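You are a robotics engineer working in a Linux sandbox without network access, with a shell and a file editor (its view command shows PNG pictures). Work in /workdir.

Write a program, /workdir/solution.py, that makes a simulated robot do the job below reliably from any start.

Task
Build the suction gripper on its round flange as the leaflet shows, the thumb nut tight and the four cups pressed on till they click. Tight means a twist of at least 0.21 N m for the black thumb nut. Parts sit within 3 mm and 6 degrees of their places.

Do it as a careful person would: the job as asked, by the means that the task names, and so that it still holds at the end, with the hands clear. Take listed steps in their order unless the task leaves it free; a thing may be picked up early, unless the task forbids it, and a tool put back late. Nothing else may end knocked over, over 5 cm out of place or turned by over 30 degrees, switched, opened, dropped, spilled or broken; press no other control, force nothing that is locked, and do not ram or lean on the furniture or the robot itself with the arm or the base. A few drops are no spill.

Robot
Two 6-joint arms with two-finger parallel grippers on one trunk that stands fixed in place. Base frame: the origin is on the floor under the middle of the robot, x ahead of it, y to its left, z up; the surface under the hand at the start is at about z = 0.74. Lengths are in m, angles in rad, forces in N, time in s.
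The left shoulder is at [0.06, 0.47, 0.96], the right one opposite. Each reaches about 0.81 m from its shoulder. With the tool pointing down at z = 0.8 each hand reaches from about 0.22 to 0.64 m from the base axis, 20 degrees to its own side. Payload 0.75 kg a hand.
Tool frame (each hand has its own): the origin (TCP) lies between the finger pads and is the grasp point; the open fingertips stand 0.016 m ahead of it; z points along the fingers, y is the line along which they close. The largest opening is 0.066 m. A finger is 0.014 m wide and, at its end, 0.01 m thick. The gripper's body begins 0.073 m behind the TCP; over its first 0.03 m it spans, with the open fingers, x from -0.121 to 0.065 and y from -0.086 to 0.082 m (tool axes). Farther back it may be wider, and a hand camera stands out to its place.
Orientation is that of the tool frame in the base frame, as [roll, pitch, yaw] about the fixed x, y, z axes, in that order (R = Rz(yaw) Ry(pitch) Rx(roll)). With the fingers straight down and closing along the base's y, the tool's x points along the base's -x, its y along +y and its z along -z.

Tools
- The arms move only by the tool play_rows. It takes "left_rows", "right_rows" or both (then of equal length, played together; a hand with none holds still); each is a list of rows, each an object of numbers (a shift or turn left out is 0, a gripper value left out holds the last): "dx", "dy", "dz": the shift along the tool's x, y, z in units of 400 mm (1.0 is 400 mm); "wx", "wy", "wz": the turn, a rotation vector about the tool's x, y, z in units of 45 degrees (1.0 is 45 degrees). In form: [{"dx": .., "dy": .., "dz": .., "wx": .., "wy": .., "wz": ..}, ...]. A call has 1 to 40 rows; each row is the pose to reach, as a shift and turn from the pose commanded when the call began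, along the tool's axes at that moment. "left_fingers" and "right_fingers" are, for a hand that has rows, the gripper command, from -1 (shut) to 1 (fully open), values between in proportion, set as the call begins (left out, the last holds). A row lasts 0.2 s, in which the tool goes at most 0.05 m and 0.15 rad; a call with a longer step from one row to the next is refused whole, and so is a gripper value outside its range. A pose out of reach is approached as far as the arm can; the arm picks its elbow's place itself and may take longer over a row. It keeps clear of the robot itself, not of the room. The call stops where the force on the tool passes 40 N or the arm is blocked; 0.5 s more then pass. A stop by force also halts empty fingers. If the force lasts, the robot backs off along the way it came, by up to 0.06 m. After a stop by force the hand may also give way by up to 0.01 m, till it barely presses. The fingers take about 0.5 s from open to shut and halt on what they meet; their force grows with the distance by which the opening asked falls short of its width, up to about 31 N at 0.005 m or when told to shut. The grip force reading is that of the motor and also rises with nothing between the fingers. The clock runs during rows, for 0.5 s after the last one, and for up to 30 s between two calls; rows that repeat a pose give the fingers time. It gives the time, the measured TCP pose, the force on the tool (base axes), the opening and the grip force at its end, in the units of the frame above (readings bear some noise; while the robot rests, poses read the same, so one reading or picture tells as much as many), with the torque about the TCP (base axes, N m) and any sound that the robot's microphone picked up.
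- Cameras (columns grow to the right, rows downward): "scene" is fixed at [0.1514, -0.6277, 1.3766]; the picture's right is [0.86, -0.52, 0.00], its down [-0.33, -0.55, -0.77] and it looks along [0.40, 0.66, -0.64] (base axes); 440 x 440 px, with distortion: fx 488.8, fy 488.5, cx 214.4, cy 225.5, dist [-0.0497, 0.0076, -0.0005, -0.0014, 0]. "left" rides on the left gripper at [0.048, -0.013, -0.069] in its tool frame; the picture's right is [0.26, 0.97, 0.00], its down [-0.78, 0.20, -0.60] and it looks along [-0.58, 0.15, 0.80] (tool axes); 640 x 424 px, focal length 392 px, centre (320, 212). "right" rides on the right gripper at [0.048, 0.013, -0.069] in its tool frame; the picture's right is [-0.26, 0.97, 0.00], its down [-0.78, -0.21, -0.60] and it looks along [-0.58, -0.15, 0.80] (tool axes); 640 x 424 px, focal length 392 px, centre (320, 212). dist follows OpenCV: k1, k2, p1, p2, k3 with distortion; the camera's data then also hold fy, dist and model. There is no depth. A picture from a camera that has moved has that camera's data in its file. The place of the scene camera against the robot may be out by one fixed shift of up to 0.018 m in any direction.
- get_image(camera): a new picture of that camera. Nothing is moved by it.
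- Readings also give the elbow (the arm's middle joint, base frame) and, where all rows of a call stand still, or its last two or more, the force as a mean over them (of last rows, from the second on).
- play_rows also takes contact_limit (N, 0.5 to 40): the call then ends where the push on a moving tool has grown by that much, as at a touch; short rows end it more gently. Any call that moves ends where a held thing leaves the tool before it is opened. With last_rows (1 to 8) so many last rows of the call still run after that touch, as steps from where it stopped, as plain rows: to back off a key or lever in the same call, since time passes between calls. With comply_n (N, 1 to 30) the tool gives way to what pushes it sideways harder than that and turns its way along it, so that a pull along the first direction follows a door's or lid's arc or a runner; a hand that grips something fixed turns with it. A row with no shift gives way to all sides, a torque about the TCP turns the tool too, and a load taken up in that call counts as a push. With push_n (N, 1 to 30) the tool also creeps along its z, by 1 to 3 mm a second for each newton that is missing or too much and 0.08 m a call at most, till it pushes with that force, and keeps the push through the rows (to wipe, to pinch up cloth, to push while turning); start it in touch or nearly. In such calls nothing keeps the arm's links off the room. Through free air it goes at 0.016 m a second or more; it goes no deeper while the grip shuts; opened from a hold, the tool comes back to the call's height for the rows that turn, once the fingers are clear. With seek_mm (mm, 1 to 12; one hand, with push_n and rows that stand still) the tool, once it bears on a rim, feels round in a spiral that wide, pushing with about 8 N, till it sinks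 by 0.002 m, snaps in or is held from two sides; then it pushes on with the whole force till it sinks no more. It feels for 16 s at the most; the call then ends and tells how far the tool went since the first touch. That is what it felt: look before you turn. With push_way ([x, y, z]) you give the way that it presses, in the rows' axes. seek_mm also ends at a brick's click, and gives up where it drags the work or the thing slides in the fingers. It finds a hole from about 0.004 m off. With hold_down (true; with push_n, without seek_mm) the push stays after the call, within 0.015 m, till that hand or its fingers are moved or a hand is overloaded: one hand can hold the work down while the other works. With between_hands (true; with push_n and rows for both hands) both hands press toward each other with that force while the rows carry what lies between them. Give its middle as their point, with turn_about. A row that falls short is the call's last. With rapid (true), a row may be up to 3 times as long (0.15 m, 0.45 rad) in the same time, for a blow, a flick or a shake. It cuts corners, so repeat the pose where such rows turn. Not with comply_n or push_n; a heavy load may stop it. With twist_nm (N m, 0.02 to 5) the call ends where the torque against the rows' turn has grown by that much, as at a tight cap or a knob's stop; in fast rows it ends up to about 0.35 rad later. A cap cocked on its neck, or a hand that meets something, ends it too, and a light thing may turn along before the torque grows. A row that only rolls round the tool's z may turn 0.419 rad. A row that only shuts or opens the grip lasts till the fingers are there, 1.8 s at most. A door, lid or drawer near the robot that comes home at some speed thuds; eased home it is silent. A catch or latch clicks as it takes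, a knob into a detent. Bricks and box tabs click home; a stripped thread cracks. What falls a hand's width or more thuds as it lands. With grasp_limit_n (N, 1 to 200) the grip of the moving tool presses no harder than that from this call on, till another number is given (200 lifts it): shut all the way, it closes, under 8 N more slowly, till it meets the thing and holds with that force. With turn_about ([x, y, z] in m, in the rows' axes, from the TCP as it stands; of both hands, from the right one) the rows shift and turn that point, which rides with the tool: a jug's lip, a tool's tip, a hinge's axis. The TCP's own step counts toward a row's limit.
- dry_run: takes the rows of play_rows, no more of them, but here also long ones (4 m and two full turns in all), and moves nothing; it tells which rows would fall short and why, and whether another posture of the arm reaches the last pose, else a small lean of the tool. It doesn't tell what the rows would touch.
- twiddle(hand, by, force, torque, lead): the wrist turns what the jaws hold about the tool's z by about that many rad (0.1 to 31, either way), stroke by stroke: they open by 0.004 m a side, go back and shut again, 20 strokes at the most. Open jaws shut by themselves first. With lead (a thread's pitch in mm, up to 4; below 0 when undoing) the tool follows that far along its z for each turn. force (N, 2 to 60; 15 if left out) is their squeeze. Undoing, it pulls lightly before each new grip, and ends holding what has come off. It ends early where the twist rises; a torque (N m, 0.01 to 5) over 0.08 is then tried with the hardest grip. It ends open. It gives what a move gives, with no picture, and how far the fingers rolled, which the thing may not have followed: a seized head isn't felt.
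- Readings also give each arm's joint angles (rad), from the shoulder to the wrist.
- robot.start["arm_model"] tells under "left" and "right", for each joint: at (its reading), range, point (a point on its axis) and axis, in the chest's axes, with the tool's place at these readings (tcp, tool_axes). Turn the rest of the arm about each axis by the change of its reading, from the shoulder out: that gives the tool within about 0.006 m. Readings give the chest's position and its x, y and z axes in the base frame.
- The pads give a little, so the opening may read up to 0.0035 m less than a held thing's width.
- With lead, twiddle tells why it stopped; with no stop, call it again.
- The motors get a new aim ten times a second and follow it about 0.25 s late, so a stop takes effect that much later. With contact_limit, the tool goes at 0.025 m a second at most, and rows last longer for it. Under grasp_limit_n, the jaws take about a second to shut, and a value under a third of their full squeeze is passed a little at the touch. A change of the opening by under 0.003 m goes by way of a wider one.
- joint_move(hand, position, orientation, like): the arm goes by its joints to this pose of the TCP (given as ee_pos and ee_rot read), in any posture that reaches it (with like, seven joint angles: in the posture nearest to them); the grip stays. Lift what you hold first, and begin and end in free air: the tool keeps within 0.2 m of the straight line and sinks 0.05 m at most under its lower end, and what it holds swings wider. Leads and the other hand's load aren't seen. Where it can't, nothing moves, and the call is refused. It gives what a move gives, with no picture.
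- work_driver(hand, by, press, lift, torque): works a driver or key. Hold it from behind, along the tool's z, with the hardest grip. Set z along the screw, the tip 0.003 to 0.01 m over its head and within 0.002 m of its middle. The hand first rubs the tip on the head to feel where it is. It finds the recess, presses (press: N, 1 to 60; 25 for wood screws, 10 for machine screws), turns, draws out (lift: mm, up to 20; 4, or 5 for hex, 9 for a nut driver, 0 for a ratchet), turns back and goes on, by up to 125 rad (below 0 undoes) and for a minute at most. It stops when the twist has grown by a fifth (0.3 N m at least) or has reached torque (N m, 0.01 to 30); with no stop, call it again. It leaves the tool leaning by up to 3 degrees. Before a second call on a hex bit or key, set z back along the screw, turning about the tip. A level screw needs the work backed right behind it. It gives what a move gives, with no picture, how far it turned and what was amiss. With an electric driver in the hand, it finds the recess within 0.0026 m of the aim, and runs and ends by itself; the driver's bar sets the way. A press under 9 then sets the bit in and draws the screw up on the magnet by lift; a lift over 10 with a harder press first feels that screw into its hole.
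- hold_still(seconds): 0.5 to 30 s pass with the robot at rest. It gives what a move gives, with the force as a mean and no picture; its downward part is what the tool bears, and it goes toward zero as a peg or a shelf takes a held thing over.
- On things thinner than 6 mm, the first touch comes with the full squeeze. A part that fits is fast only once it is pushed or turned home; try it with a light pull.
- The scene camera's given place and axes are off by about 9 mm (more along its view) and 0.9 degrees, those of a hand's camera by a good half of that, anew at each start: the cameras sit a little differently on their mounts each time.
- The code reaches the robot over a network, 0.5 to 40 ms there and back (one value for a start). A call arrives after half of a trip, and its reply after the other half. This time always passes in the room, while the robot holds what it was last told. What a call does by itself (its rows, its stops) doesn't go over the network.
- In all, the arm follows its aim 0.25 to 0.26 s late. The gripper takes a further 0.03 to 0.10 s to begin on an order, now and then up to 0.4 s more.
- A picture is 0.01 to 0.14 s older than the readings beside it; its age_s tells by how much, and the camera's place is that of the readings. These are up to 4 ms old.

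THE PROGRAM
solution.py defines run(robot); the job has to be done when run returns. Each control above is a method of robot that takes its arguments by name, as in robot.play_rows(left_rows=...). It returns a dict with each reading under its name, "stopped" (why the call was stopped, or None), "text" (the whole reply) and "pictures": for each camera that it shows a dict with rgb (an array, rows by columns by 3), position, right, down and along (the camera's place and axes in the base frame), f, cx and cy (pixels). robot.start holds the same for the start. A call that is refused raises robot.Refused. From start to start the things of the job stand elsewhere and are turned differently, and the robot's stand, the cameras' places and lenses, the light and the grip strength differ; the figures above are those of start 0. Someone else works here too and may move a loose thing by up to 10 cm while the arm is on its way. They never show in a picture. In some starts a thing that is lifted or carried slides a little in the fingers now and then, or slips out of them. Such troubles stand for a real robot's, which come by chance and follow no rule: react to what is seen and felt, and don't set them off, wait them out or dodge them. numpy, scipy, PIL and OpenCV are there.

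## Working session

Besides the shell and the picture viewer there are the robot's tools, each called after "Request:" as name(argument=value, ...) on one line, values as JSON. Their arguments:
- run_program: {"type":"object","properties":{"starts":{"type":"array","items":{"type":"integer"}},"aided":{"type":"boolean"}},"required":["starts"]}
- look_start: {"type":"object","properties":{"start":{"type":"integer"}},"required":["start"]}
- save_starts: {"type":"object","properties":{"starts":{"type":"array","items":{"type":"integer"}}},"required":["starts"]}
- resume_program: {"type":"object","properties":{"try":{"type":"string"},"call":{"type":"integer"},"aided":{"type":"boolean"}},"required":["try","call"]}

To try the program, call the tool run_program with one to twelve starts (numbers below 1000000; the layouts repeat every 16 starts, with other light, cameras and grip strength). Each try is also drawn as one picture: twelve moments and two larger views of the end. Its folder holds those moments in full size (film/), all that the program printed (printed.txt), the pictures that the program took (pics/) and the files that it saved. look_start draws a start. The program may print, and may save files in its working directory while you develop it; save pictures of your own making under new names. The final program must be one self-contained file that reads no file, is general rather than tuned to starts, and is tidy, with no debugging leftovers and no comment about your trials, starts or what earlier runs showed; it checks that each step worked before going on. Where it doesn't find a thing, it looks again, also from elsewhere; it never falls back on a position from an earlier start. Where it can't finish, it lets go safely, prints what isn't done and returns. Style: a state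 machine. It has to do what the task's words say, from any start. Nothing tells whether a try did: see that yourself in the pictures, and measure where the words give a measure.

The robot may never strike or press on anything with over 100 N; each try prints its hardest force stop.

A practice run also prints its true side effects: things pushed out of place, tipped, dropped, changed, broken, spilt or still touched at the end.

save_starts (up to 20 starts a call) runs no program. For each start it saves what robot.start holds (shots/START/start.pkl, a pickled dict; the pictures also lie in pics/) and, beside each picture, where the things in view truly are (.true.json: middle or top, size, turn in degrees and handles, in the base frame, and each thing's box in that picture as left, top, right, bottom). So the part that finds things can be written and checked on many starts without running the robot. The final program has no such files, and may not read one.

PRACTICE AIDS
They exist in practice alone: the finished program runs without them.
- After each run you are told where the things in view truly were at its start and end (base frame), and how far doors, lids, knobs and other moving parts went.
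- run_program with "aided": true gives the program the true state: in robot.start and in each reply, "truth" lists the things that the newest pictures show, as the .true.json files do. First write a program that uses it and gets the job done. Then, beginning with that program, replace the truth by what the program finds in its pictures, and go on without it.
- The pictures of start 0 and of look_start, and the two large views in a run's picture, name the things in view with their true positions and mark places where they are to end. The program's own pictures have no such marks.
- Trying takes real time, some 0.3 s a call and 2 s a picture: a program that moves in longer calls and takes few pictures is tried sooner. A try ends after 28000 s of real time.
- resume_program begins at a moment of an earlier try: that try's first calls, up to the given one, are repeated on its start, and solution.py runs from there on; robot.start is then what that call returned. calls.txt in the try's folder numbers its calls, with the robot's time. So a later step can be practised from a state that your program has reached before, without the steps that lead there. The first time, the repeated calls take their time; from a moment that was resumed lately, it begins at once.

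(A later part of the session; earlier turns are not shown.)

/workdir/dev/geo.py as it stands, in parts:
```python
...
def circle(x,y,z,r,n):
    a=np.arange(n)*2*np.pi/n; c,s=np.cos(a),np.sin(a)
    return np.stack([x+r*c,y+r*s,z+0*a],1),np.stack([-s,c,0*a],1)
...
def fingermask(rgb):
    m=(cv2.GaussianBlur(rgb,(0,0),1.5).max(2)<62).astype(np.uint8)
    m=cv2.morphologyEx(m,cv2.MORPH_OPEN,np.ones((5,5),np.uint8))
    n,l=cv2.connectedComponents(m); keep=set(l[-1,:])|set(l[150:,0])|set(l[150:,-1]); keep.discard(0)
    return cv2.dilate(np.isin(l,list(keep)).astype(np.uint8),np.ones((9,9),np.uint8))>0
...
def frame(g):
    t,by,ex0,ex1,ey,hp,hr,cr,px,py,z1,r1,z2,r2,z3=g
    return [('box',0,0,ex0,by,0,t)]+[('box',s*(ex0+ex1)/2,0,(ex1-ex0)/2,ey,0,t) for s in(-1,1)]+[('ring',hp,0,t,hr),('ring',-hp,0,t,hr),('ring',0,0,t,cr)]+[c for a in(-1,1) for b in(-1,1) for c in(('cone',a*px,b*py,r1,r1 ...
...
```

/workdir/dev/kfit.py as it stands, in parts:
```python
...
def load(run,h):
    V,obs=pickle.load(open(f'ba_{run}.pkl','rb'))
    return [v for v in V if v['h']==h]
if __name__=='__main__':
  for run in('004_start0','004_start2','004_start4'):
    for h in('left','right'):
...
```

View /workdir/pics/a.png

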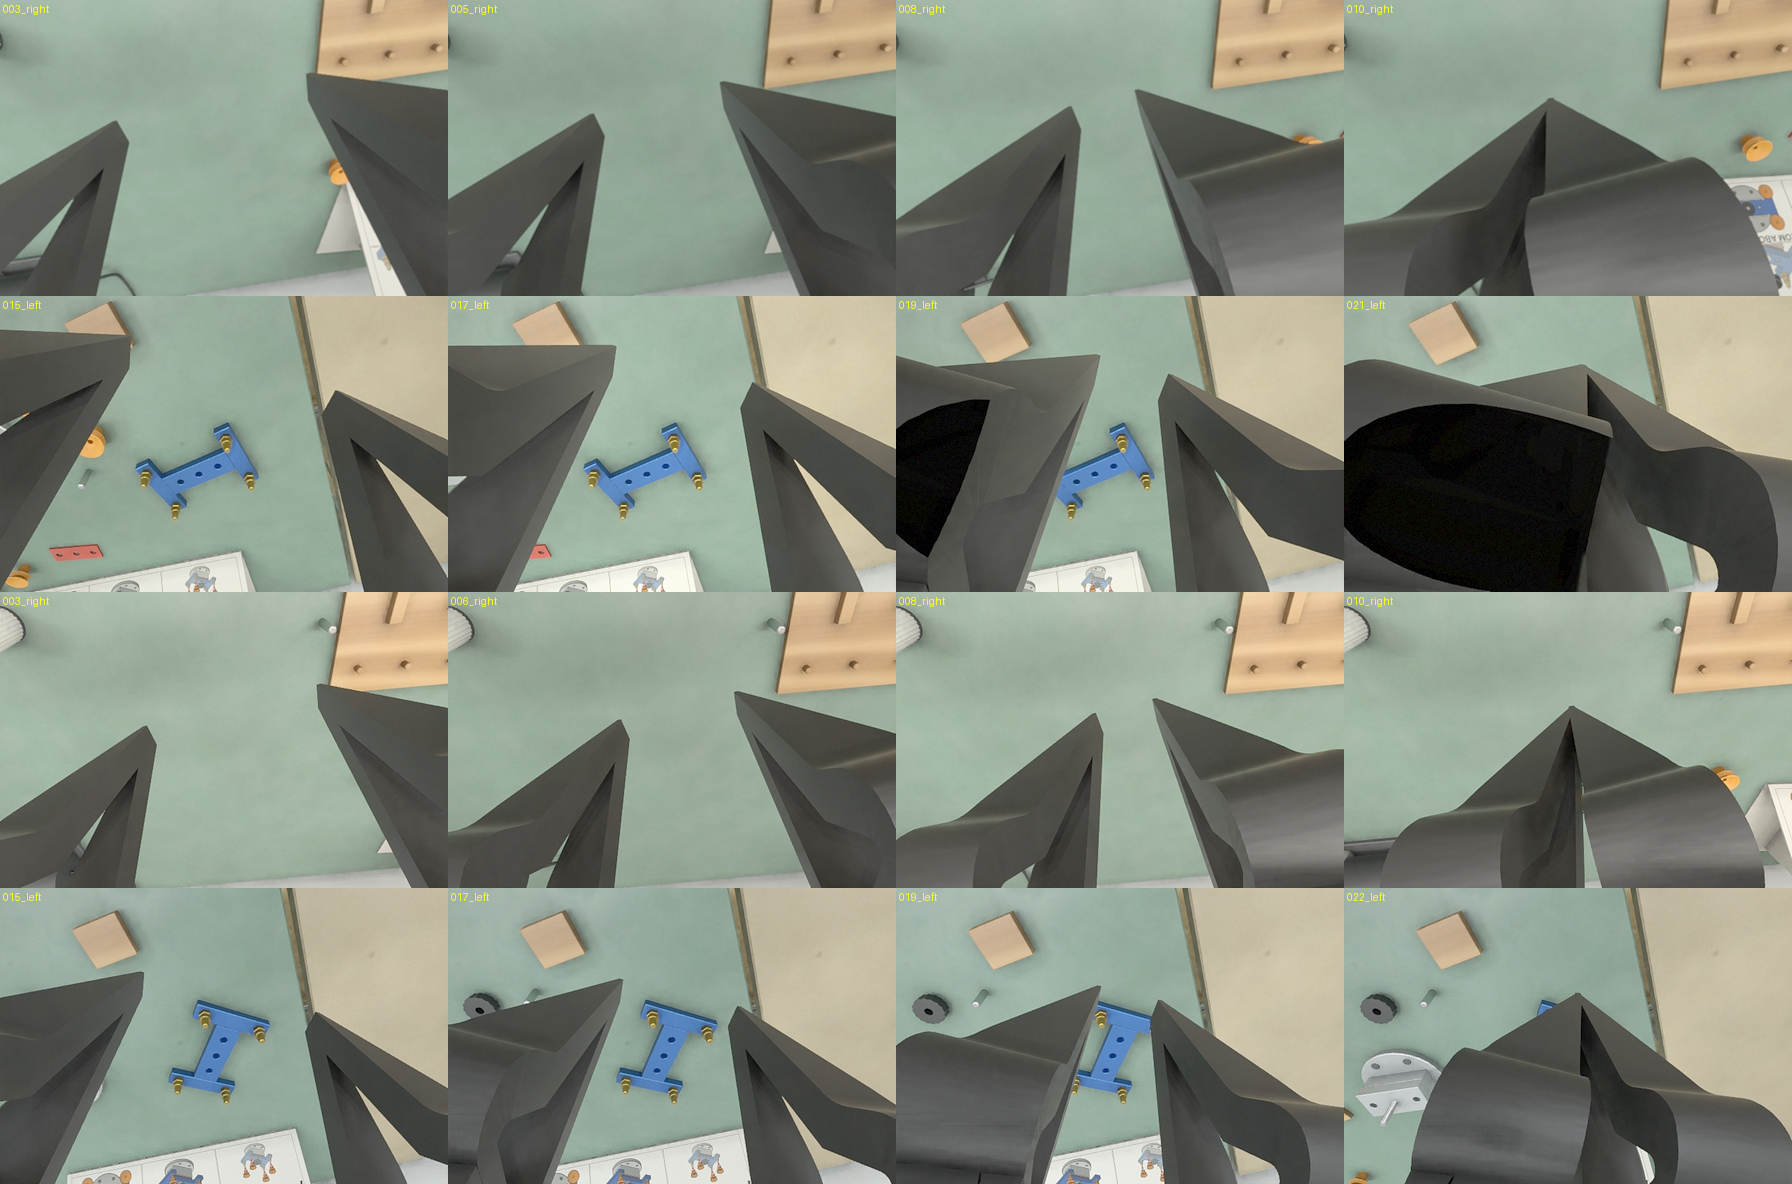

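```bash
mkdir -p /workdir/src; cd /workdir/src; cat > a_math.py <<'E'
"""Builds the suction gripper: pins, gasket, frame, washer, thumb nut, four cups.

Lengths are in mm and angles in rad; poses are 4x4 matrices in the base frame.
The hand cameras find the parts by fitting their edges. The same fits calibrate
the arms, whose readings are off by several degrees. A state machine (Job) then
mounts one part after the other and checks each by sight and by feel.
"""
import math
from dataclasses import dataclass, field

import cv2
import numpy as np

# ---------------------------------------------------------------- poses

UP = np.array([0.0, 0.0, 1.0])
DOWN = np.diag([-1.0, 1.0, -1.0])   # fingers straight down, camera towards -x
deg = math.radians
norm = np.linalg.norm


def rot_x(a):
    c, s = math.cos(a), math.sin(a)
    return np.array([[1, 0, 0], [0, c, -s], [0, s, c]])


def rot_y(a):
    c, s = math.cos(a), math.sin(a)
    return np.array([[c, 0, s], [0, 1, 0], [-s, 0, c]])


def rot_z(a):
    c, s = math.cos(a), math.sin(a)
    return np.array([[c, -s, 0], [s, c, 0], [0, 0, 1]])


def rot(vector):
    return cv2.Rodrigues(np.asarray(vector, float))[0]


def rotvec(R):
    v = np.array([R[2, 1] - R[1, 2], R[0, 2] - R[2, 0], R[1, 0] - R[0, 1]]) / 2
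    angle = math.atan2(norm(v), (np.trace(R) - 1) / 2)
    if angle > 3:
        return cv2.Rodrigues(np.ascontiguousarray(R))[0].ravel()
    return v / np.sinc(angle / math.pi)


def pose(R=None, p=(0, 0, 0)):
    T = np.eye(4)
    if R is not None:
        T[:3, :3] = R
    T[:3, 3] = p
    return T


def inv(T):
    return pose(T[:3, :3].T, -T[:3, :3].T @ T[:3, 3])


def apply(T, points):
    return np.asarray(points) @ T[:3, :3].T + T[:3, 3]


def shifted(T, by):
    return pose(T[:3, :3], T[:3, 3] + by)


def nudged(T, twist):
    """T shifted by twist[:3] and turned by twist[3:] about its origin, in the outer axes."""
    return pose(rot(twist[3:]) @ T[:3, :3], T[:3, 3] + twist[:3])


def gap(A, B):
    """The twist that nudges A to B."""
    return np.r_[B[:3, 3] - A[:3, 3], rotvec(B[:3, :3] @ A[:3, :3].T)]


def unit(v):
    return v / (norm(v, axis=-1, keepdims=True) + 1e-12)


def wrap(a, period=2 * math.pi):
    return (a + period / 2) % period - period / 2


def heading(v):
    return math.atan2(v[1], v[0])


def lean_of(T):
    """The angle between the z of T and the vertical."""
    return math.acos(np.clip(T[2, 2], -1, 1))


def turn_onto(a, b):
    """The least rotation that takes the unit vector a to b."""
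    axis = np.cross(a, b)
    if norm(axis) < 1e-9:
        return np.eye(3) if a @ b > 0 else rot(unit(np.cross(a, [0.6, 0.8, 0.0])) * math.pi)
    return rot(unit(axis) * math.atan2(norm(axis), a @ b))


# ---------------------------------------------------------------- kinematics

SHOULDER = {"left": np.array([60.0, 470.0, 960.0]), "right": np.array([60.0, -470.0, 960.0])}
UPPER_ARM = np.array([59.6, 0.0, 300.0])
FOREARM = 300.0
WRIST_TO_TCP = 199.8
JOINT_LOW = np.array([-3.05, -1.81, 0.035, -3.05, -1.83, -3.05])
JOINT_HIGH = np.array([3.05, 1.22, 3.10, 3.05, 2.19, 3.05])


def forward(side, q):
    """The TCP pose for the six joint angles."""
    R = rot_z(q[0]) @ rot_y(q[1])
    p = SHOULDER[side] + R @ UPPER_ARM
    R = R @ rot_y(q[2])
    p = p + R[:, 2] * FOREARM
    R = R @ rot_z(q[3]) @ rot_y(q[4]) @ rot_z(q[5])
    return pose(R, p + R[:, 2] * WRIST_TO_TCP)


def inverse(side, T):
    """Joint angles with the elbow up and the wrist bent down; a far pose gives a straight arm."""
    w = T[:3, 3] - WRIST_TO_TCP * T[:3, 2] - SHOULDER[side]
    upper, crank = norm(UPPER_ARM), math.atan2(UPPER_ARM[0], UPPER_ARM[2])
    bend = math.acos(np.clip((w @ w - upper ** 2 - FOREARM ** 2) / (2 * upper * FOREARM), -1, 1))
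    waist = heading(w)
    shoulder = (math.atan2(math.hypot(w[0], w[1]), w[2]) - crank
                - math.atan2(FOREARM * math.sin(bend), upper + FOREARM * math.cos(bend)))
    M = (rot_z(waist) @ rot_y(shoulder + bend + crank)).T @ T[:3, :3]
    return np.array([waist, shoulder, bend + crank, math.atan2(M[1, 2], M[0, 2]),
                     math.acos(np.clip(M[2, 2], -1, 1)), math.atan2(M[2, 1], -M[2, 0])])


def read_pose(reply, side):
    roll, pitch, yaw = reply[side + "_ee_rot"]
    return pose(rot_z(yaw) @ rot_y(pitch) @ rot_x(roll), np.array(reply[side + "_ee_pos"]) * 1000)

E
cat > b_shapes.py <<'E'

# ---------------------------------------------------------------- shapes


def ring(x, y, z, r, spacing=2.0):
    """Points and tangents of a level circle."""
    n = max(14, int(2 * math.pi * r / spacing))
    a = (np.arange(n) + 0.5) * 2 * math.pi / n
    return np.c_[x + r * np.cos(a), y + r * np.sin(a), z + 0 * a, -np.sin(a), np.cos(a), 0 * a]


def line(a, b, spacing=2.5):
    """Points and tangents of a straight edge."""
    a, b = np.array(a, float), np.array(b, float)
    n = max(2, int(norm(b - a) / spacing))
    u = (np.arange(n)[:, None] + 0.5) / n
    return np.c_[a + (b - a) * u, np.tile(unit(b - a), (n, 1))]


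def outline(x0, x1, y0, y1, z, spacing=2.5):
    c = [(x0, y0, z), (x1, y0, z), (x1, y1, z), (x0, y1, z)]
    return np.vstack([line(c[i - 1], c[i], spacing) for i in range(4)])


def uprights(x0, x1, y0, y1, z0, z1):
    return np.vstack([line((x, y, z0), (x, y, z1)) for x in (x0, x1) for y in (y0, y1)])


class Shape:
    """A solid of boxes (x0, x1, y0, y1, z0, z1) and cones (x, y, r0, r1, z0, z1), and its edges."""

    def __init__(self, edges, boxes=(), cones=(), period=0.0):
        self.edges = np.vstack(edges)
        self.boxes = np.array(boxes, float).reshape(-1, 6)
        self.cones = np.array(cones, float).reshape(-1, 6)
        self.period = period    # the turn after which it looks the same; 0 if it is round
        skins = [np.vstack([outline(*b[:4], z, 5)[:, :3] for z in b[4:]]) for b in self.boxes]
        skins += [np.vstack([ring(x, y, z0, r0)[:, :3], ring(x, y, z1, r1)[:, :3]])
                  for x, y, r0, r1, z0, z1 in self.cones]
        self.skins = skins
        self.skin = np.vstack(skins)
        self.height = self.skin[:, 2].max()
        self.radius = norm(self.skin[:, :2], axis=1).max()
        self.middle = np.array([0, 0, self.height / 2])

    def contours(self, eye):
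        """The fixed edges and the silhouette lines of the cones, as seen from the eye."""
        found = [self.edges]
        for x, y, r0, r1, z0, z1 in self.cones:
            e = eye - (x, y, z0)
            cosine = (r0 + (r1 - r0) * e[2] / (z1 - z0)) / math.hypot(e[0], e[1] + 1e-9)
            if abs(cosine) < 1 and z1 - z0 > 4.5:
                for a in heading(e) + np.array([-1, 1]) * math.acos(cosine):
                    c, s = math.cos(a), math.sin(a)
                    found.append(line((x + r0 * c, y + r0 * s, z0), (x + r1 * c, y + r1 * s, z1), 1.5))
        return np.vstack(found)

    def hides(self, points, eye, skin=0.06):
        """Which points this solid hides from the eye."""
        d = eye - points
        d[np.abs(d) < 1e-9] = 1e-9
        hidden = np.zeros(len(points), bool)
        for b in self.boxes:
            t0, t1 = (b[::2] + skin - points) / d, (b[1::2] - skin - points) / d
            near, far = np.minimum(t0, t1).max(1), np.maximum(t0, t1).min(1)
            hidden |= np.maximum(near, 0) < np.minimum(far, 1)
        for x, y, r0, r1, z0, z1 in self.cones:
            t0, t1 = (z0 + skin - points[:, 2]) / d[:, 2], (z1 - skin - points[:, 2]) / d[:, 2]
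            near, far = np.maximum(np.minimum(t0, t1), 0), np.minimum(np.maximum(t0, t1), 1)
            slope = (r1 - r0) / (z1 - z0)
            p, r, dr = points[:, :2] - (x, y), r0 - skin + slope * (points[:, 2] - z0), slope * d[:, 2]
            a = (d[:, :2] ** 2).sum(1) - dr ** 2
            b = (p * d[:, :2]).sum(1) - r * dr
            c = (p ** 2).sum(1) - r ** 2
            for t in (near, far, np.clip(-b / (a + 1e-9), near, far)):
                hidden |= (near < far) & (a * t * t + 2 * b * t + c < 0)
        return hidden

    def distance(self, points):
        """Roughly how far the points are from the solid."""
        best = np.full(len(points), np.inf)
        for b in self.boxes:
            best = np.minimum(best, norm(np.maximum(np.maximum(b[::2] - points, points - b[1::2]), 0), axis=1))
        for x, y, r0, r1, z0, z1 in self.cones:
            z = np.clip(points[:, 2], z0, z1)
            out = np.hypot(points[:, 0] - x, points[:, 1] - y) - r0 - (r1 - r0) * (z - z0) / (z1 - z0)
            best = np.minimum(best, np.hypot(np.maximum(out, 0), points[:, 2] - z))
        return best


HOLE_X = 27.0       # the pins stand this far to either side of the stud
BLOCK_TOP = 42.0
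STUD_TOP = 74.0
BARBS = [(x, y) for x in (-55.0, 55.0) for y in (-34.0, 34.0)]
BARB_TOP = 36.0
BOARD_PEGS = [(x, 30.0) for x in (-75.0, -25.0, 25.0, 75.0)]

SHAPES = {
    "flange": Shape(
        [ring(0, 0, 9.6, 51.7, 3.5), outline(-38, 38, -19.9, 19.9, BLOCK_TOP), uprights(-38, 38, -19.9, 19.9, 12, 40)]
        + [ring(x, 0, BLOCK_TOP, 4.2, 1.3) for x in (-HOLE_X, HOLE_X)]
        + [ring(x, y, 11.2, 4.85) for x in (-20, 20) for y in (-36, 36)],
        boxes=[(-38, 38, -19.9, 19.9, 9.6, BLOCK_TOP)],
        cones=[(0, 0, 51.7, 51.7, 0, 9.6), (0, 0, 3.7, 3.7, BLOCK_TOP, STUD_TOP)], period=math.pi),
    "pin": Shape([ring(0, 0, 29.3, 3.9, 1.2), ring(0, 0, 0.5, 3.9)], cones=[(0, 0, 3.9, 3.9, 0.5, 29.3)]),
    "gasket": Shape(
        [outline(-37.8, 37.8, -16.8, 16.8, 3.9)] + [ring(x, 0, 3.9, 4.75, 1.5) for x in (-HOLE_X, 0, HOLE_X)],
        boxes=[(-37.8, 37.8, -16.8, 16.8, 0, 3.9)], period=math.pi),
    "frame": Shape(
        [line((-45, y, 11.3), (45, y, 11.3)) for y in (-15.9, 15.9)]
        + [line((s * 64.8, -45.7, 11.3), (s * 64.8, 45.7, 11.3)) for s in (-1, 1)]
        + [line((s * 45, t * 16, 11.3), (s * 45, t * 45.7, 11.3)) for s in (-1, 1) for t in (-1, 1)]
        + [line((s * 45, t * 45.7, 11.3), (s * 64.8, t * 45.7, 11.3)) for s in (-1, 1) for t in (-1, 1)]
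        + [ring(x, 0, 11.3, 4.5, 1.3) for x in (-HOLE_X, 0, HOLE_X)]
        + [ring(x, y, 35.3, 3.4) for x, y in BARBS],
        boxes=[(-45, 45, -15.9, 15.9, 0, 11.3), (-64.8, -45, -45.7, 45.7, 0, 11.3), (45, 64.8, -45.7, 45.7, 0, 11.3)],
        cones=[c for x, y in BARBS for c in ((x, y, 6.05, 6.05, 17, 24.9), (x, y, 3.4, 3.4, 24.9, 35.3),
                                             (x, y, 7.5, 7.5, 12.6, 17))], period=math.pi),
    "washer": Shape([ring(0, 0, 4, 12, 1.5), ring(0, 0, 4, 4.1, 1.2)], cones=[(0, 0, 12, 12, 0, 4)]),
    "nut": Shape([ring(0, 0, 15, 15.7), ring(0, 0, 0, 15.7), ring(0, 0, 15, 4, 1.2), ring(0, 0, 0, 4, 1.2)],
                 cones=[(0, 0, 15.7, 15.7, 0, 15)]),
    "cup": Shape([ring(0, 0, 27.4, 16.6), ring(0, 0, 15.5, 14.2), ring(0, 0, 0, 8.35)],
                 cones=[(0, 0, 8.35, 8.35, 0, 12.5), (0, 0, 8.35, 14.2, 12.5, 15.5),
                        (0, 0, 14.2, 7.7, 15.5, 19.3), (0, 0, 7.7, 16.6, 19.3, 27.4)]),
    "board": Shape(
        [outline(-100, 100, -60, 60, 8, 4), outline(-90, -0.2, -45, -21, 17.8, 4), outline(46, 57.7, -52, -15, 17.8, 4)]
        + [ring(x, -33, 17.8, 4.5) for x in (-70, -25)],
        boxes=[(-100, 100, -60, 60, 0, 8), (-90, -0.2, -45, -21, 8, 17.8), (46, 57.7, -52, -15, 8, 17.8)],
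        cones=[(x, y, 3.5, 3.5, 8, 17.8) for x, y in BOARD_PEGS], period=2 * math.pi),
    "rest": Shape([outline(-21.9, 21.9, -19.8, 19.8, 13.8), uprights(-21.9, 21.9, -19.8, 19.8, 0, 13.8)],
                  boxes=[(-21.9, 21.9, -19.8, 19.8, 0, 13.8)], period=math.pi),
}


@dataclass(eq=False)
class Thing:
    kind: str
    pose: np.ndarray
    mounted: bool = False

    @property
    def shape(self):
        return SHAPES[self.kind]

    @property
    def middle(self):
        return apply(self.pose, self.shape.middle)

    def distance(self, points):
        return self.shape.distance(apply(inv(self.pose), points))

E
cat > c_view.py <<'E'

# ---------------------------------------------------------------- pictures and edge fitting


@dataclass
class Match:
    """Model points, the picture edges found for them, and those edges' normals."""
    points: np.ndarray
    found: np.ndarray
    normals: np.ndarray
    tried: int


class View:
    """One picture of a hand camera, with the joint readings at which it was taken."""

    def __init__(self, picture, side, joints, opening):
        self.side, self.joints, self.opening = side, joints, opening
        self.rgb = np.ascontiguousarray(picture["rgb"])
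        self.f = picture["f"]
        self.centre = np.array([picture["cx"], picture["cy"]]) - 0.5
        self.size = np.array(self.rgb.shape[1::-1])
        self.camera = np.eye(4)
        self.tool = np.eye(4)
        self.blind = np.zeros(self.rgb.shape[:2], bool)
        self.smooth = cv2.GaussianBlur(np.sqrt(self.rgb.astype(np.float32) + 8) * 22, (0, 0), 0.7)
        self._flow = {}

    @property
    def eye(self):
        return self.camera[:3, 3]

    def pixels(self, local):
        return self.centre + self.f * local[..., :2] / np.maximum(local[..., 2:], 1.0)

    def project(self, points):
        return self.pixels(apply(inv(self.camera), points))

    def rays(self, uv):
        uv = np.asarray(uv, float)
        return np.concatenate([(uv - self.centre) / self.f, np.ones_like(uv[..., :1])], -1) @ self.camera[:3, :3].T

    def on_level(self, uv, z):
        """Where the rays through the pixels meet the level z."""
        d = self.rays(uv)
        return self.eye + d * (z - self.eye[2]) / np.minimum(d[..., 2:], -1e-3)

    def at(self, image, uv):
        ij = np.clip(np.rint(uv), 0, self.size - 1).astype(int)
        return image[ij[..., 1], ij[..., 0]]

    def shows(self, uv, margin=3):
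        """Which pixels are in the picture and not behind a finger."""
        return ((uv > margin) & (uv < self.size - 1 - margin)).all(-1) & ~self.at(self.blind, uv)

    def flow(self, blur):
        """Edge directions as complex numbers of twice the angle; their size is 1 on clear edges."""
        if blur not in self._flow:
            gx = cv2.Sobel(self.smooth, cv2.CV_32F, 1, 0) / 8
            gy = cv2.Sobel(self.smooth, cv2.CV_32F, 0, 1) / 8
            xx, xy, yy = (cv2.GaussianBlur(a.sum(2), (0, 0), blur) for a in (gx * gx, gx * gy, gy * gy))
            self._flow[blur] = ((xx - yy + 2j * xy) / (xx + yy + 16 / blur) * ~self.blind).astype(np.complex64)
        return self._flow[blur]

    def trace(self, edges, T):
        """Pixels and picture normals of edge points that are given in the frame T."""
        local = inv(self.camera) @ T
        uv = self.pixels(apply(local, edges[:, :3]))
        along = unit(self.pixels(apply(local, edges[:, :3] + 0.1 * edges[:, 3:])) - uv)
        return uv, np.c_[-along[:, 1], along[:, 0]]

    def facing(self, thing, others=()):
        """The edge points of the thing that neither it nor the others hide."""
        eye = apply(inv(thing.pose), self.eye)
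        edges = thing.shape.contours(eye)
        edges = edges[~thing.shape.hides(edges[:, :3], eye)]
        for other in others:
            if other is not thing and self.may_overlap(thing, other):
                into = inv(other.pose)
                edges = edges[~other.shape.hides(apply(into @ thing.pose, edges[:, :3]), apply(into, self.eye))]
        return edges[apply(inv(self.camera) @ thing.pose, edges[:, :3])[:, 2] > 30]

    def may_overlap(self, a, b):
        rays = [t.middle - self.eye for t in (a, b)]
        spread = sum(math.hypot(t.shape.radius, t.shape.height / 2) / norm(r) for t, r in zip((a, b), rays))
        return norm(unit(rays[0]) - unit(rays[1])) < spread * 1.1

    def match(self, edges, T, reach):
        """Looks across each edge, up to reach pixels, for the nearest clear step in colour."""
        uv, normals = self.trace(edges, T)
        seen = self.shows(uv)
        edges, uv, normals = edges[seen], uv[seen], normals[seen]
        if not len(uv):
            return Match(edges[:, :3], uv, normals, 0)
        steps = np.arange(-reach - 1, reach + 1.01, 0.5)
        grid = (uv[:, None] + normals[:, None] * steps[:, None]).astype(np.float32)
        along = (normals[:, None, ::-1] * (-1, 1)).astype(np.float32)
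        profile = sum(cv2.remap(self.smooth, grid + k * along, None, cv2.INTER_LINEAR,
                                borderMode=cv2.BORDER_REPLICATE) for k in (-1, 0, 1)) / 3
        slope, steps = norm(profile[:, 2:] - profile[:, :-2], axis=2), steps[1:-1]
        peak = slope[:, 1:-1] * ((slope[:, 1:-1] >= slope[:, 2:]) & (slope[:, 1:-1] >= slope[:, :-2]))
        best = (np.minimum(peak, 25 + 0.1 * peak) * np.exp(-1.4 * (steps[1:-1] / reach) ** 2)).argmax(1)
        k = np.arange(len(best))
        a, b, c = slope[k, best], slope[k, best + 1], slope[k, best + 2]
        offset = steps[best + 1] + 0.5 * np.clip(0.5 * (a - c) / (a - 2 * b + c - 1e-9), -0.5, 0.5)
        found = uv + normals * offset[:, None]
        good = (peak[k, best] > 4.5) & self.shows(found)
        return Match(edges[good, :3], found[good], normals[good], len(uv))

    def misfit(self, match, T):
        """The pixel errors of a match, and their derivatives by a nudge of T."""
        arms = match.points @ T[:3, :3].T
        local = apply(inv(self.camera), arms + T[:3, 3])
        errors = ((self.pixels(local) - match.found) * match.normals).sum(1)
        depth = local[:, 2:]
        slope = self.f / depth * np.c_[match.normals, -(match.normals * local[:, :2]).sum(1, keepdims=True) / depth]
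        slope = slope @ self.camera[:3, :3].T
        return errors, np.c_[slope, np.cross(arms, slope)]

    def equations(self, match, T, scale):
        """Robust normal equations of a match for a nudge of T."""
        errors, J = self.misfit(match, T)
        weights = 1 / (1 + (errors / scale) ** 2) / (1 + scale ** 2)
        return J.T @ (J * weights[:, None]), J.T @ (weights * errors)

    def best_shift(self, edges, T, reach):
        """The score and the pixel shift at which the edges best line up with the picture."""
        uv, normals = self.trace(edges, T)
        near = (np.abs(uv - self.centre) < self.size / 2 + reach / 2).all(1)
        if near.sum() < 8:
            return 0.0, np.zeros(2)
        every = 1 + near.sum() // 250
        uv, normals = uv[near][::every], normals[near][::every]
        stride = 1 if reach <= 12 else 2
        steps = np.arange(-reach, reach + 1, stride)
        pad = 2 * reach + 2
        flow = np.pad(self.flow(float(stride)), pad)
        ij = np.rint(uv).astype(int) + pad
        turn = ((normals[:, 0] - 1j * normals[:, 1]) ** 2).astype(np.complex64)
        scores = np.einsum("k,kij->ij", turn, flow[ij[:, 1, None, None] + steps[:, None],
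                                                   ij[:, 0, None, None] + steps]).real
        scores *= 1 - 0.08 * (steps[:, None] ** 2 + steps ** 2) / reach ** 2
        i, j = np.unravel_index(scores.argmax(), scores.shape)
        return float(scores[i, j]) * every, np.array([steps[j], steps[i]], float)

    def support(self, edges, T):
        """How well the picture bears the edges out (up to 1), and the share of them in view."""
        uv, normals = self.trace(edges, T)
        seen = self.shows(uv)
        if seen.sum() < 8:
            return 0.0, 0.0
        turn = (normals[seen, 0] - 1j * normals[seen, 1]) ** 2
        return float((self.at(self.flow(0.7), uv[seen]) * turn).real.mean()), float(seen.mean())

E
cd ../dev; cat > core.py <<'E'
import glob,pickle,os
for _f in sorted(glob.glob('/workdir/src/[a-y]_*.py')): exec(compile(open(_f).read(),_f,'exec'),globals())
np.set_printoptions(precision=3,suppress=True,linewidth=170)
def kind_of(n):
    for k,w in(('flange','gripper flange'),('frame','cup frame'),('gasket','gasket'),('board','parts board'),('cup','suction cup'),('washer','thick washer'),('nut','thumb nut'),('pin','dowel'),('rest','rest block')):
        if w in n: return k
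def true_things(tr):
    return [Thing(kind_of(t['name']),pose(rot_z(deg(t['yaw'])),[t['centre'][0]*1000,t['centre'][1]*1000,t['foot_top_z'][0]*1000])) for t in tr if kind_of(t['name'])]
def dots(im,uv,col=(255,0,255),sc=1,r=12):
    for u,v in uv:
        if abs(u)<3000 and abs(v)<3000: cv2.circle(im,(int(((u+.5)*sc-.5)*16),int(((v+.5)*sc-.5)*16)),r,col,-1,cv2.LINE_AA,4)
def tile(ims,cols=3,sc=1,out='/workdir/pics/a.png'):
    ims=list(ims)
    while len(ims)%cols: ims.append(0*ims[0])
    cv2.imwrite(out,cv2.resize(np.vstack([np.hstack(ims[i:i+cols]) for i in range(0,len(ims),cols)])[...,::-1],None,fx=sc,fy=sc,interpolation=cv2.INTER_AREA))
def old_views(run):
    L=pickle.load(open(f'/workdir/runs/{run}/log.pkl','rb')); out=[]
    for tag,r,x in L:
        if tag.startswith('pic') and 'scene' not in tag:
            h=tag[4:]; out.append(View(r['pictures'][h],h,inverse(h,read_pose(x,h)),x[h+'_gripper_width']*1000)); out[-1].read=x
    return L,out
def camnom(h):
    s=1 if h=='left' else -1
    u,_,v=np.linalg.svd(np.array([[.2562*s,.9666,0],[-.7755,.2055*s,-.597],[-.577,.153*s,.802]]).T)
    return pose(u@v,[47.9,-12.9*s,-69.2])
E
cat > k2.py <<'E'
from core import *
from geo import fingermask
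import sys
from scipy.optimize import least_squares
def kmodel(h,q,x): return forward(h,q+x[:6]/100)@nudged(camnom(h),x[6:12]*[1,1,1,.01,.01,.01])
def camfit(v,things,reaches):
    for R in reaches:
        ms=[(t,v.match(v.facing(t,things),t.pose,R)) for t in things]
        for it in range(3):
            H=np.diag([.01]*3+[500.]*3);b=np.zeros(6);E=[]
            for t,m in ms:
                if len(m.points)<8: continue
                m2=Match(apply(t.pose,m.points)-v.eye,m.found,m.normals,0); T=pose(None,v.eye)
                h,g=v.equations(m2,T,R/4);H+=h;b+=g;E.append(v.misfit(m2,T)[0])
            v.camera=nudged(v.camera,np.linalg.solve(H,b))
    v.H=H; v.E=np.concatenate(E) if E else np.ones(1)
out={}
for run in('004_start0','004_start2','004_start4'):
    L,V=old_views(run); old,obs=pickle.load(open(f'ba_{run}.pkl','rb'))
    things=[Thing(k.replace('block','rest'),T) for k,T in obs]
    for v,o in zip(V,old): v.blind=fingermask(v.rgb); v.camera=o['T']; v.good=np.median(abs(o['r']))<.45 and len(o['r'])>250; v.H=np.diag([1,1,1,1e5,1e5,1e5])
    for h in('left','right'):
        W=[v for v in V if v.side==h]
        for it in range(2):
            def res(x): return np.concatenate([np.linalg.solve(np.linalg.cholesky(np.linalg.inv(v.H)+np.diag([1,1,1,1e-5,1e-5,1e-5])),gap(v.camera,kmodel(h,v.joints,x))) for v in W if v.good]+[x/10])
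            x=least_squares(res,np.zeros(12),loss='cauchy').x
            for v in W:
                v.camera=kmodel(h,v.joints,x); camfit(v,things,(8,5,3,2)); v.good=np.median(abs(v.E))<.42 and len(v.E)>200
        d=np.array([gap(v.camera,kmodel(h,v.joints,x)) for v in W if v.good])
        print(run,h,len(d),np.degrees(x[:6]/100).round(2),x[6:9].round(1),np.degrees(x[9:]/100).round(2),'rms',d.std(0)[:3].round(2),np.degrees(d.std(0)[3:]).round(2))
        out[run,h]=dict(x=x,V=[dict(q=v.joints,C=v.camera,H=v.H,good=v.good) for v in W],things=[(t.kind,t.pose) for t in things])
pickle.dump(out,open('k2.pkl','wb'))
E
export OMP_NUM_THREADS=1 OPENBLAS_NUM_THREADS=1; time python3 k2.py
```

```text
004_start0 left 26 [-1.24  0.56 -0.7   3.76  0.7  -0.78] [ 5.5 -4.2 -5.6] [-0.34 -0.04 -0.09] rms [0.84 0.63 0.93] [0.09 0.14 0.07]
004_start0 right 26 [-0.11 -0.71  1.14  1.89 -2.85 -0.63] [11.9  0.3 -8. ] [-0.07  0.42 -0.37] rms [0.93 1.87 1.01] [0.18 0.13 0.06]
004_start2 left 26 [ 0.07  0.59 -0.83  0.95  1.71  1.04] [-7.6  2.7  9.9] [ 0.82 -0.31  0.72] rms [0.45 0.74 0.93] [0.13 0.09 0.09]
004_start2 right 26 [-0.91  0.8  -1.23  0.72  3.11 -2.89] [-2.8 -5.5  7.9] [-0.23 -0.01 -1.41] rms [1.13 1.2  1.31] [0.19 0.15 0.1 ]
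004_start4 left 25 [-1.08  0.95 -1.03  4.14  1.51  0.49] [-11.1   1.5   1.6] [ 0.3  -0.28  0.5 ] rms [1.   0.93 1.25] [0.12 0.12 0.09]
004_start4 right 26 [-1.76 -0.59  0.64  4.99 -0.53 -0.63] [1.  1.3 0.5] [-0.55 -0.6  -0.92] rms [0.83 0.54 0.72] [0.06 0.09 0.06]
real	1m43.601s
user	1m42.317s
sys	0m1.110s
```

```bash
cd /workdir/dev; cat > k3.py <<'E'
from core import *
from scipy.optimize import least_squares
D=pickle.load(open('k2.pkl','rb'))
def levers(q):
    R0=rot_z(q[0]); R1=R0@rot_y(q[1]); p2=R1@UPPER_ARM; R2=R1@rot_y(q[2]); p4=p2+R2[:,2]*300
    R3=R2@rot_z(q[3]); R4=R3@rot_y(q[4]); R5=R4@rot_z(q[5]); g=np.array([0,0,-1.])
    c=p4+R5@[-10,0,90]
    ms=[(p2*.6,.8,1),(p2+R2[:,2]*170,.9,2),(c,1.1,5)]
    J=[(0*p2,R0[:,2]),(0*p2,R1[:,1]),(p2,R2[:,1]),(p4,R2[:,2]),(p4,R4[:,1]),(p4,R4[:,2])]
    return np.array([sum(m*9.8*np.cross(p-o,g)@a/1000 for p,m,k in ms if k>=j) for j,(o,a) in enumerate(J)])
def fk2(h,q,L,B):
    R=rot(B[3:]/1000)@rot_z(q[0])@rot_y(q[1]); p=SHOULDER[h]+B[:3]+R@(UPPER_ARM+[L[0],L[1],L[2]]); R=R@rot_y(q[2]); p=p+R@[L[3],0,300+L[4]]
    R=R@rot_z(q[3])@rot_y(q[4])@rot_z(q[5]); return pose(R,p+R[:,2]*WRIST_TO_TCP)
for opts in([],['sag'],['play'],['len'],['base'],['harm'],['sag','play'],['sag','play','base','len','harm']):
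  print('==',opts)
  for (run,h),d in D.items():
    V=d['V']; Q=np.array([v['q'] for v in V]); S=np.sign(np.diff(Q,axis=0,prepend=Q[:1])); tau=[levers(q) for q in Q]
    Ls=[np.linalg.inv(np.linalg.cholesky(np.linalg.inv(v['H'])+np.diag([.1,.1,.1,1e-6,1e-6,1e-6]))) for v in V]
    on=np.r_[np.ones(12),np.ones(6)*('sag' in opts),np.ones(6)*('play' in opts),np.ones(5)*('len' in opts),np.ones(6)*('base' in opts),np.ones(6)*('harm' in opts)]>0
    def errs(y):
        x=np.zeros(len(on));x[on]=y
        return [gap(v['C'],fk2(h,q+x[:6]/100+x[12:18]*t/1000+x[18:24]*s/1000+x[35:41]*(q-Q.mean(0))/1000,x[24:29],x[29:35])@nudged(camnom(h),x[6:12]*[1,1,1,.01,.01,.01])) for v,q,s,t in zip(V,Q,S,tau)]
    r=least_squares(lambda y:np.concatenate([l@e for l,e in zip(Ls,errs(y))]+[y/10]),np.r_[d['x'],np.zeros(on.sum()-12)],max_nfev=6)
    e=np.array(errs(r.x)); print(run[-1],h[0],'cost %.0f'%r.cost,e.std(0)[:3].round(2),np.degrees(e.std(0)[3:]).round(2),r.x[12:].round(1) if len(opts)<3 else '')
E
export OMP_NUM_THREADS=1 OPENBLAS_NUM_THREADS=1; time python3 k3.py
```

```text
== []
0 l cost 133 [0.82 0.62 0.92] [0.09 0.14 0.07] []
0 r cost 603 [0.81 1.63 0.94] [0.19 0.13 0.06] []
2 l cost 174 [0.47 0.73 0.94] [0.12 0.1  0.09] []
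2 r cost 490 [0.89 1.12 1.23] [0.19 0.15 0.1 ] []
4 l cost 299 [1.34 1.11 1.49] [0.27 0.22 0.09] []
4 r cost 183 [0.79 0.56 0.69] [0.06 0.09 0.06] []
== ['sag']
0 l cost 106 [0.85 0.63 0.73] [0.11 0.16 0.07] [-0.  -0.5 -0.5  0.9  0.9  9.3]
0 r cost 461 [0.76 1.46 0.76] [0.19 0.15 0.04] [-0.   0.8  1.8  4.3 -5.2 -6.3]
2 l cost 145 [0.45 0.71 0.74] [0.15 0.1  0.08] [-0.  -0.5  1.  -6.4  1.1 10.7]
2 r cost 420 [0.9  1.17 0.78] [0.22 0.16 0.07] [-0.  -1.   2.2 -4.9 -1.7  6.8]
4 l cost 250 [1.4  1.15 1.22] [0.28 0.24 0.09] [ 0.  -0.8  2.1  0.4 -0.3  7.7]
4 r cost 145 [0.79 0.53 0.51] [0.06 0.11 0.06] [-0.   0.5  0.5  1.3 -3.1 -6.8]
== ['play']
0 l cost 111 [0.79 0.61 0.74] [0.11 0.16 0.07] [-0.3 -0.7  0.4  0.1  0.3 -0.4]
0 r cost 567 [0.78 1.54 0.91] [0.2  0.14 0.06] [ 0.3  0.5 -0.7 -0.5 -0.2 -0. ]
2 l cost 159 [0.44 0.69 0.82] [0.15 0.1  0.08] [-0.1 -0.5  0.3  0.6  0.1 -0.3]
2 r cost 459 [0.9  1.1  1.16] [0.2  0.16 0.09] [-0.1 -0.8 -0.2  0.5 -0.9 -0.4]
4 l cost 278 [1.36 1.12 1.41] [0.26 0.22 0.09] [-0.3 -0.5  0.3 -0.4 -0.1 -0.8]
4 r cost 159 [0.74 0.53 0.57] [0.06 0.11 0.07] [ 0.3  0.5 -0.3 -0.2  0.3  0.1]
== ['len']
0 l cost 63 [0.66 0.51 0.57] [0.09 0.13 0.07] [ 0.4 -1.2  0.5 -0.2  1.7]
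0 r cost 222 [0.46 1.21 0.64] [0.11 0.09 0.04] [-0.7  3.6 -0.6  0.4 -3.3]
2 l cost 127 [0.41 0.7  0.57] [0.12 0.1  0.08] [ 0.3  0.6 -0.6 -1.   1.8]
2 r cost 240 [0.73 1.18 0.47] [0.1  0.1  0.07] [ 0.2 -5.4 -0.8 -2.8  2.1]
4 l cost 151 [0.94 0.91 1.08] [0.25 0.21 0.07] [ 0.6 -2.2  1.1 -1.5  2.2]
4 r cost 71 [0.5  0.46 0.48] [0.05 0.05 0.05] [-0.4 -2.3 -1.7  0.9 -1.7]
== ['base']
0 l cost 34 [0.55 0.45 0.47] [0.09 0.13 0.07] [ 1.7 -2.6 -0.5  4.3  2.3 -0.2]
0 r cost 36 [0.35 0.26 0.31] [0.06 0.09 0.05] [-9.  -1.5  1.8  2.4 -4.  -0.1]
2 l cost 52 [0.44 0.38 0.53] [0.07 0.1  0.08] [ 4.8 -0.2  0.2 -2.5 -5.2 -0. ]
2 r cost 49 [0.32 0.3  0.33] [0.07 0.08 0.06] [ 9.1 -2.   0.8  0.3  4.1 -0. ]
4 l cost 62 [0.73 1.   0.87] [0.25 0.18 0.08] [ 3.9 -3.4 -0.3  4.6 -0.7 -0.2]
4 r cost 26 [0.21 0.2  0.26] [0.04 0.04 0.05] [-1.4 -3.9  0.8  4.2 -1.2 -0.3]
== ['harm']
0 l cost 91 [0.68 0.56 0.73] [0.11 0.16 0.07] [-4.5 -1.1  2.5  0.5  2.1 -0.4]
0 r cost 421 [0.71 1.29 0.82] [0.18 0.17 0.06] [ 2.2  1.  -5.4 -2.4 -2.1  0.3]
2 l cost 136 [0.44 0.69 0.77] [0.15 0.1  0.06] [-2.8 -5.2 -1.3  5.2  0.1 -0.8]
2 r cost 419 [0.96 1.16 0.81] [0.21 0.17 0.07] [-2.  -6.3 -0.5  2.2  1.4 -1. ]
4 l cost 205 [1.13 1.18 1.27] [0.29 0.24 0.09] [-6.7 -2.3  2.8  0.8  3.2 -0.9]
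4 r cost 114 [0.58 0.33 0.52] [0.06 0.1  0.09] [ 5.   0.6 -3.7 -0.2 -1.5  1. ]
== ['sag', 'play']
0 l cost 98 [0.84 0.64 0.66] [0.11 0.16 0.07] [ 0.  -0.3 -1.1  2.5  1.4  8.9 -0.3 -0.4  0.1  0.3  0.4 -0.5]
0 r cost 449 [0.73 1.42 0.78] [0.18 0.16 0.05] [-0.   0.9  1.7  3.9 -5.3 -7.1  0.6 -0.1 -0.1 -0.  -0.5 -0. ]
2 l cost 142 [0.44 0.7  0.74] [0.16 0.1  0.07] [-0.  -0.5  1.1 -6.   1.1 12.1 -0.2 -0.2 -0.1  0.3 -0.  -0.4]
2 r cost 407 [0.87 1.16 0.81] [0.21 0.17 0.07] [-0.  -1.1  3.8 -3.4 -4.5  8.7 -0.1  0.1 -0.1  0.3 -1.2 -0.3]
4 l cost 240 [1.4  1.14 1.2 ] [0.28 0.24 0.09] [-0.  -0.7  2.  -0.2 -0.3 10.7 -0.3 -0.2  0.  -0.4 -0.2 -0.8]
4 r cost 140 [0.75 0.51 0.49] [0.06 0.11 0.06] [ 0.   0.5  0.3  0.2 -3.6 -8.3  0.4  0.1 -0.3 -0.2 -0.2  0.1]
== ['sag', 'play', 'base', 'len', 'harm']
0 l cost 26 [0.55 0.47 0.41] [0.09 0.13 0.07] 
0 r cost 29 [0.34 0.26 0.26] [0.05 0.09 0.04] 
2 l cost 41 [0.39 0.34 0.45] [0.07 0.1  0.06] 
2 r cost 39 [0.31 0.27 0.29] [0.05 0.08 0.05] 
4 l cost 43 [0.73 1.03 0.8 ] [0.23 0.18 0.05] 
4 r cost 19 [0.18 0.2  0.17] [0.05 0.04 0.04] 
real	0m46.607s
user	0m46.274s
sys	0m0.112s
```

```bash
cd /workdir/dev; cat >> k3.py <<'E'
    if opts==['base']: OUT[run,h]=r.x
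pickle.dump(OUT,open('k3.pkl','wb'))
for k,x in OUT.items(): print(k,np.degrees(x[:6]/100).round(2),x[6:9].round(1),np.degrees(x[9:12]/100).round(2),x[12:].round(1))
E
sed -i "s/^for opts in.*/OUT={}\nfor opts in(['base'],):/" k3.py; python3 k3.py | tail -6; cat > f1.py <<'E'
from core import *
K=pickle.load(open('k3.pkl','rb'))
ims=[];ims2=[]
for st in(0,2,4):
    L,V=old_views(f'005_start{st}')
    for v in V:
        x=K[f'004_start{st}',v.side]; v.camera=nudged(camnom(v.side),x[6:12]*[1,1,1,.01,.01,.01])
        if v.opening>60 and st!=2:
            for s in(-1,1):
                X,Z=np.meshgrid(np.arange(-25,25,.15),np.arange(25,-45,-.15))
                uv=v.project(np.stack([X,0*X+s*v.opening/2,Z],-1)).astype(np.float32)
                im=cv2.remap((255*(v.rgb/255.)**.5).astype('uint8'),uv,None,cv2.INTER_CUBIC)
                for a in range(-20,21,10): cv2.line(im,(int((a+25)/.15),0),(int((a+25)/.15),999),(0,0,255),1); cv2.putText(im,str(a),(int((a+25)/.15),12),0,.4,(255,255,0))
                for a in range(-40,21,10): cv2.line(im,(0,int((25-a)/.15)),(999,int((25-a)/.15)),(0,0,255),1); cv2.putText(im,str(a),(0,int((25-a)/.15)),0,.4,(255,255,0))
                ims.append(im)
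tile(ims,4)
E
python3 f1.py
```

```text
('004_start0', 'left') [-1.17 -0.14 -0.14  3.71  0.61 -0.71] [ 6.  -3.9 -5.8] [-0.31 -0.09 -0.1 ] [ 1.7 -2.6 -0.5  4.3  2.3 -0.2]
('004_start0', 'right') [-0.69  0.26  0.05  2.   -2.61 -1.39] [10.  -1.5 -5.7] [-0.2   0.48 -0.23] [-9.  -1.5  1.8  2.4 -4.  -0.1]
('004_start2', 'left') [-0.28  0.36 -0.    0.83  1.42  0.75] [-7.4  2.2  9.9] [ 0.8  -0.29  0.7 ] [ 4.8 -0.2  0.2 -2.5 -5.2 -0. ]
('004_start2', 'right') [-0.04 -0.14 -0.05  0.58  2.72 -2.1 ] [-3.  -3.7  8.8] [-0.13  0.04 -1.31] [ 9.1 -2.   0.8  0.3  4.1 -0. ]
('004_start4', 'left') [-1.12  0.   -0.01  4.    1.37  0.27] [-9.8  1.2  2.5] [ 0.32 -0.41  0.67] [ 3.9 -3.4 -0.3  4.6 -0.7 -0.2]
('004_start4', 'right') [-1.52  0.12 -0.03  4.87 -0.41 -0.36] [0.3 2.1 1.2] [-0.49 -0.57 -0.92] [-1.4 -3.9  0.8  4.2 -1.2 -0.3]
```

View /workdir/pics/a.png

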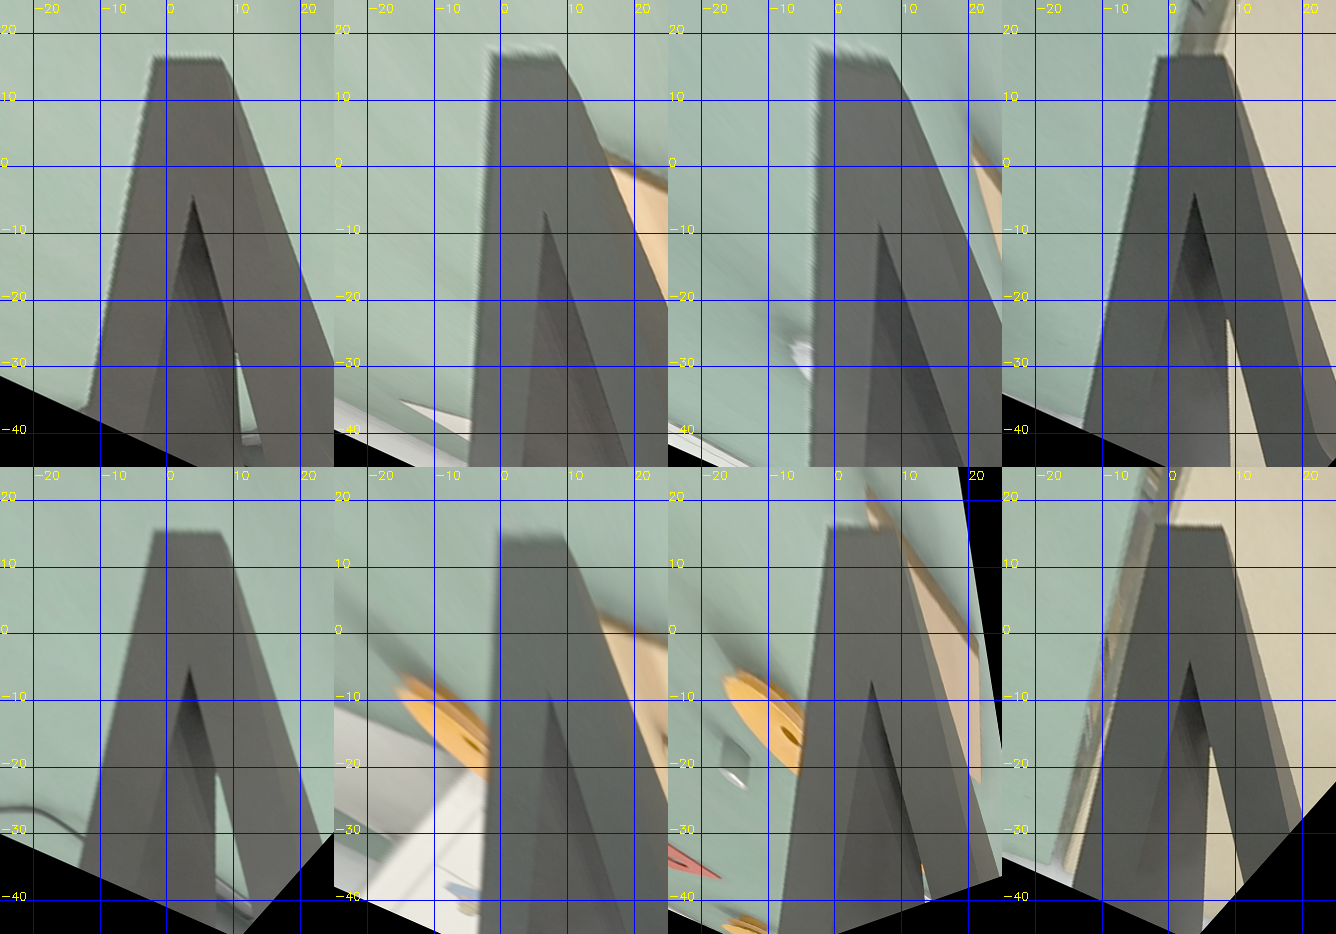

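```bash
cd /workdir/dev; cat > f2.py <<'E'
from core import *
from scipy.optimize import least_squares
K=pickle.load(open('k3.pkl','rb'))
VV=[]
for st in(0,2,4):
    L,V=old_views(f'005_start{st}')
    for v in V:
        x=K[f'004_start{st}',v.side]; v.C0=nudged(camnom(v.side),x[6:12]*[1,1,1,.01,.01,.01]); v.camera=v.C0.copy(); v.k=(st//2)*2+(v.side=='left')
        if v.opening>10: VV.append(v)
def lines(g):
    B=np.array([g[0],g[1],g[2]]); A=np.array([g[3],g[1],g[2]]); B2=np.array([g[4],g[5],-30]); R=np.array([g[6],g[7],g[2]]); R2=np.array([g[8],g[9],-14])
    def ln(a,b,n,u0,u1): u=np.linspace(u0,u1,n)[:,None]; return np.c_[a+(b-a)*u,np.tile(unit(b-a),(n,1))]
    return np.vstack([ln(B,B2,30,.04,1),ln(B,A,12,.15,.85),ln(R,R2,24,.1,1)])
def fingers(g,w):
    e=lines(g); e[:,1]+=w/2; return np.vstack([e,e*[1,-1,1,1,-1,1]])
g=np.array([-2,0,16,8,-15,2.5,8.5,1.5,17,10.]); dm=np.zeros((6,6))
for R in(14,10,8,5,3,2,2):
    S=[]
    for v in VV:
        e=fingers(g,v.opening); uv,n=v.trace(e,np.eye(4)); m=v.match(e,np.eye(4),R)
        idx=np.array([np.argmin(norm(e[:,:3]-p,axis=1)) for p in m.points]); S.append((idx,m))
    def res(x):
        out=[]
        for v,(idx,m) in zip(VV,S):
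            v.camera=nudged(v.C0,x[10:].reshape(6,6)[v.k]*[1,1,1,.01,.01,.01]); out.append(((v.project(fingers(x[:10],v.opening)[idx,:3])-m.found)*m.normals).sum(1))
        return np.concatenate(out+[(x[10:].reshape(6,6)*[1,1,1,3,3,3]).ravel()*(2 if R<6 else 20)])
    r=least_squares(res,np.r_[g,dm.ravel()],loss='soft_l1',f_scale=R/5,max_nfev=15); g=r.x[:10]; dm=r.x[10:].reshape(6,6); res(r.x)
    print(R,g,np.median(abs(r.fun)))
print(dm)
ims=[]
for v in VV[::2]:
    im=v.rgb.copy(); dots(im,v.project(fingers(g,v.opening)[:,:3])); ims.append(im)
tile(ims,3,.7)
E
python3 f2.py
```

```text
14 [ -1.562  -0.056  16.018  34.264 -17.873   4.346   8.275   2.073  14.793  14.301] 0.4186075861243084
10 [ -1.539  -0.088  15.696 180.878 -18.169   4.554   8.29    2.353  14.155  15.599] 0.40488851300097733
8 [  -0.545   -0.363   18.41  -112.107  -18.165    4.557    7.765    1.166   14.134   15.666] 0.38286753279179475
5 [ -0.653  -0.258  18.43  -89.016 -18.146   4.584   7.86    1.023  14.357  15.29 ] 0.1636835683318009
3 [ -0.713  -0.227  18.44  163.329 -18.125   4.583   7.901   1.002  14.396  15.263] 0.1535599371155419
2 [ -0.598  -0.272  18.505 672.135 -18.144   4.598   7.921   0.943  14.406  15.301] 0.14232937778738447
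2 [-25.718   6.688 -51.006 672.135 -18.221   4.622  21.809  31.566  14.423  15.267] 0.12989658665301818
[[-0.062  0.442 -0.056 -0.278 -0.002  0.916]
 [ 0.595  0.27  -0.486 -0.03   0.01   0.767]
 [-0.013  1.04   0.657 -0.159  0.022  2.434]
 [ 0.153 -0.233 -0.009 -0.019 -0.035 -0.626]
 [-0.319  0.576  1.131 -0.029  0.027  1.433]
 [-0.073 -0.42  -0.179  0.042 -0.021 -1.092]]
```

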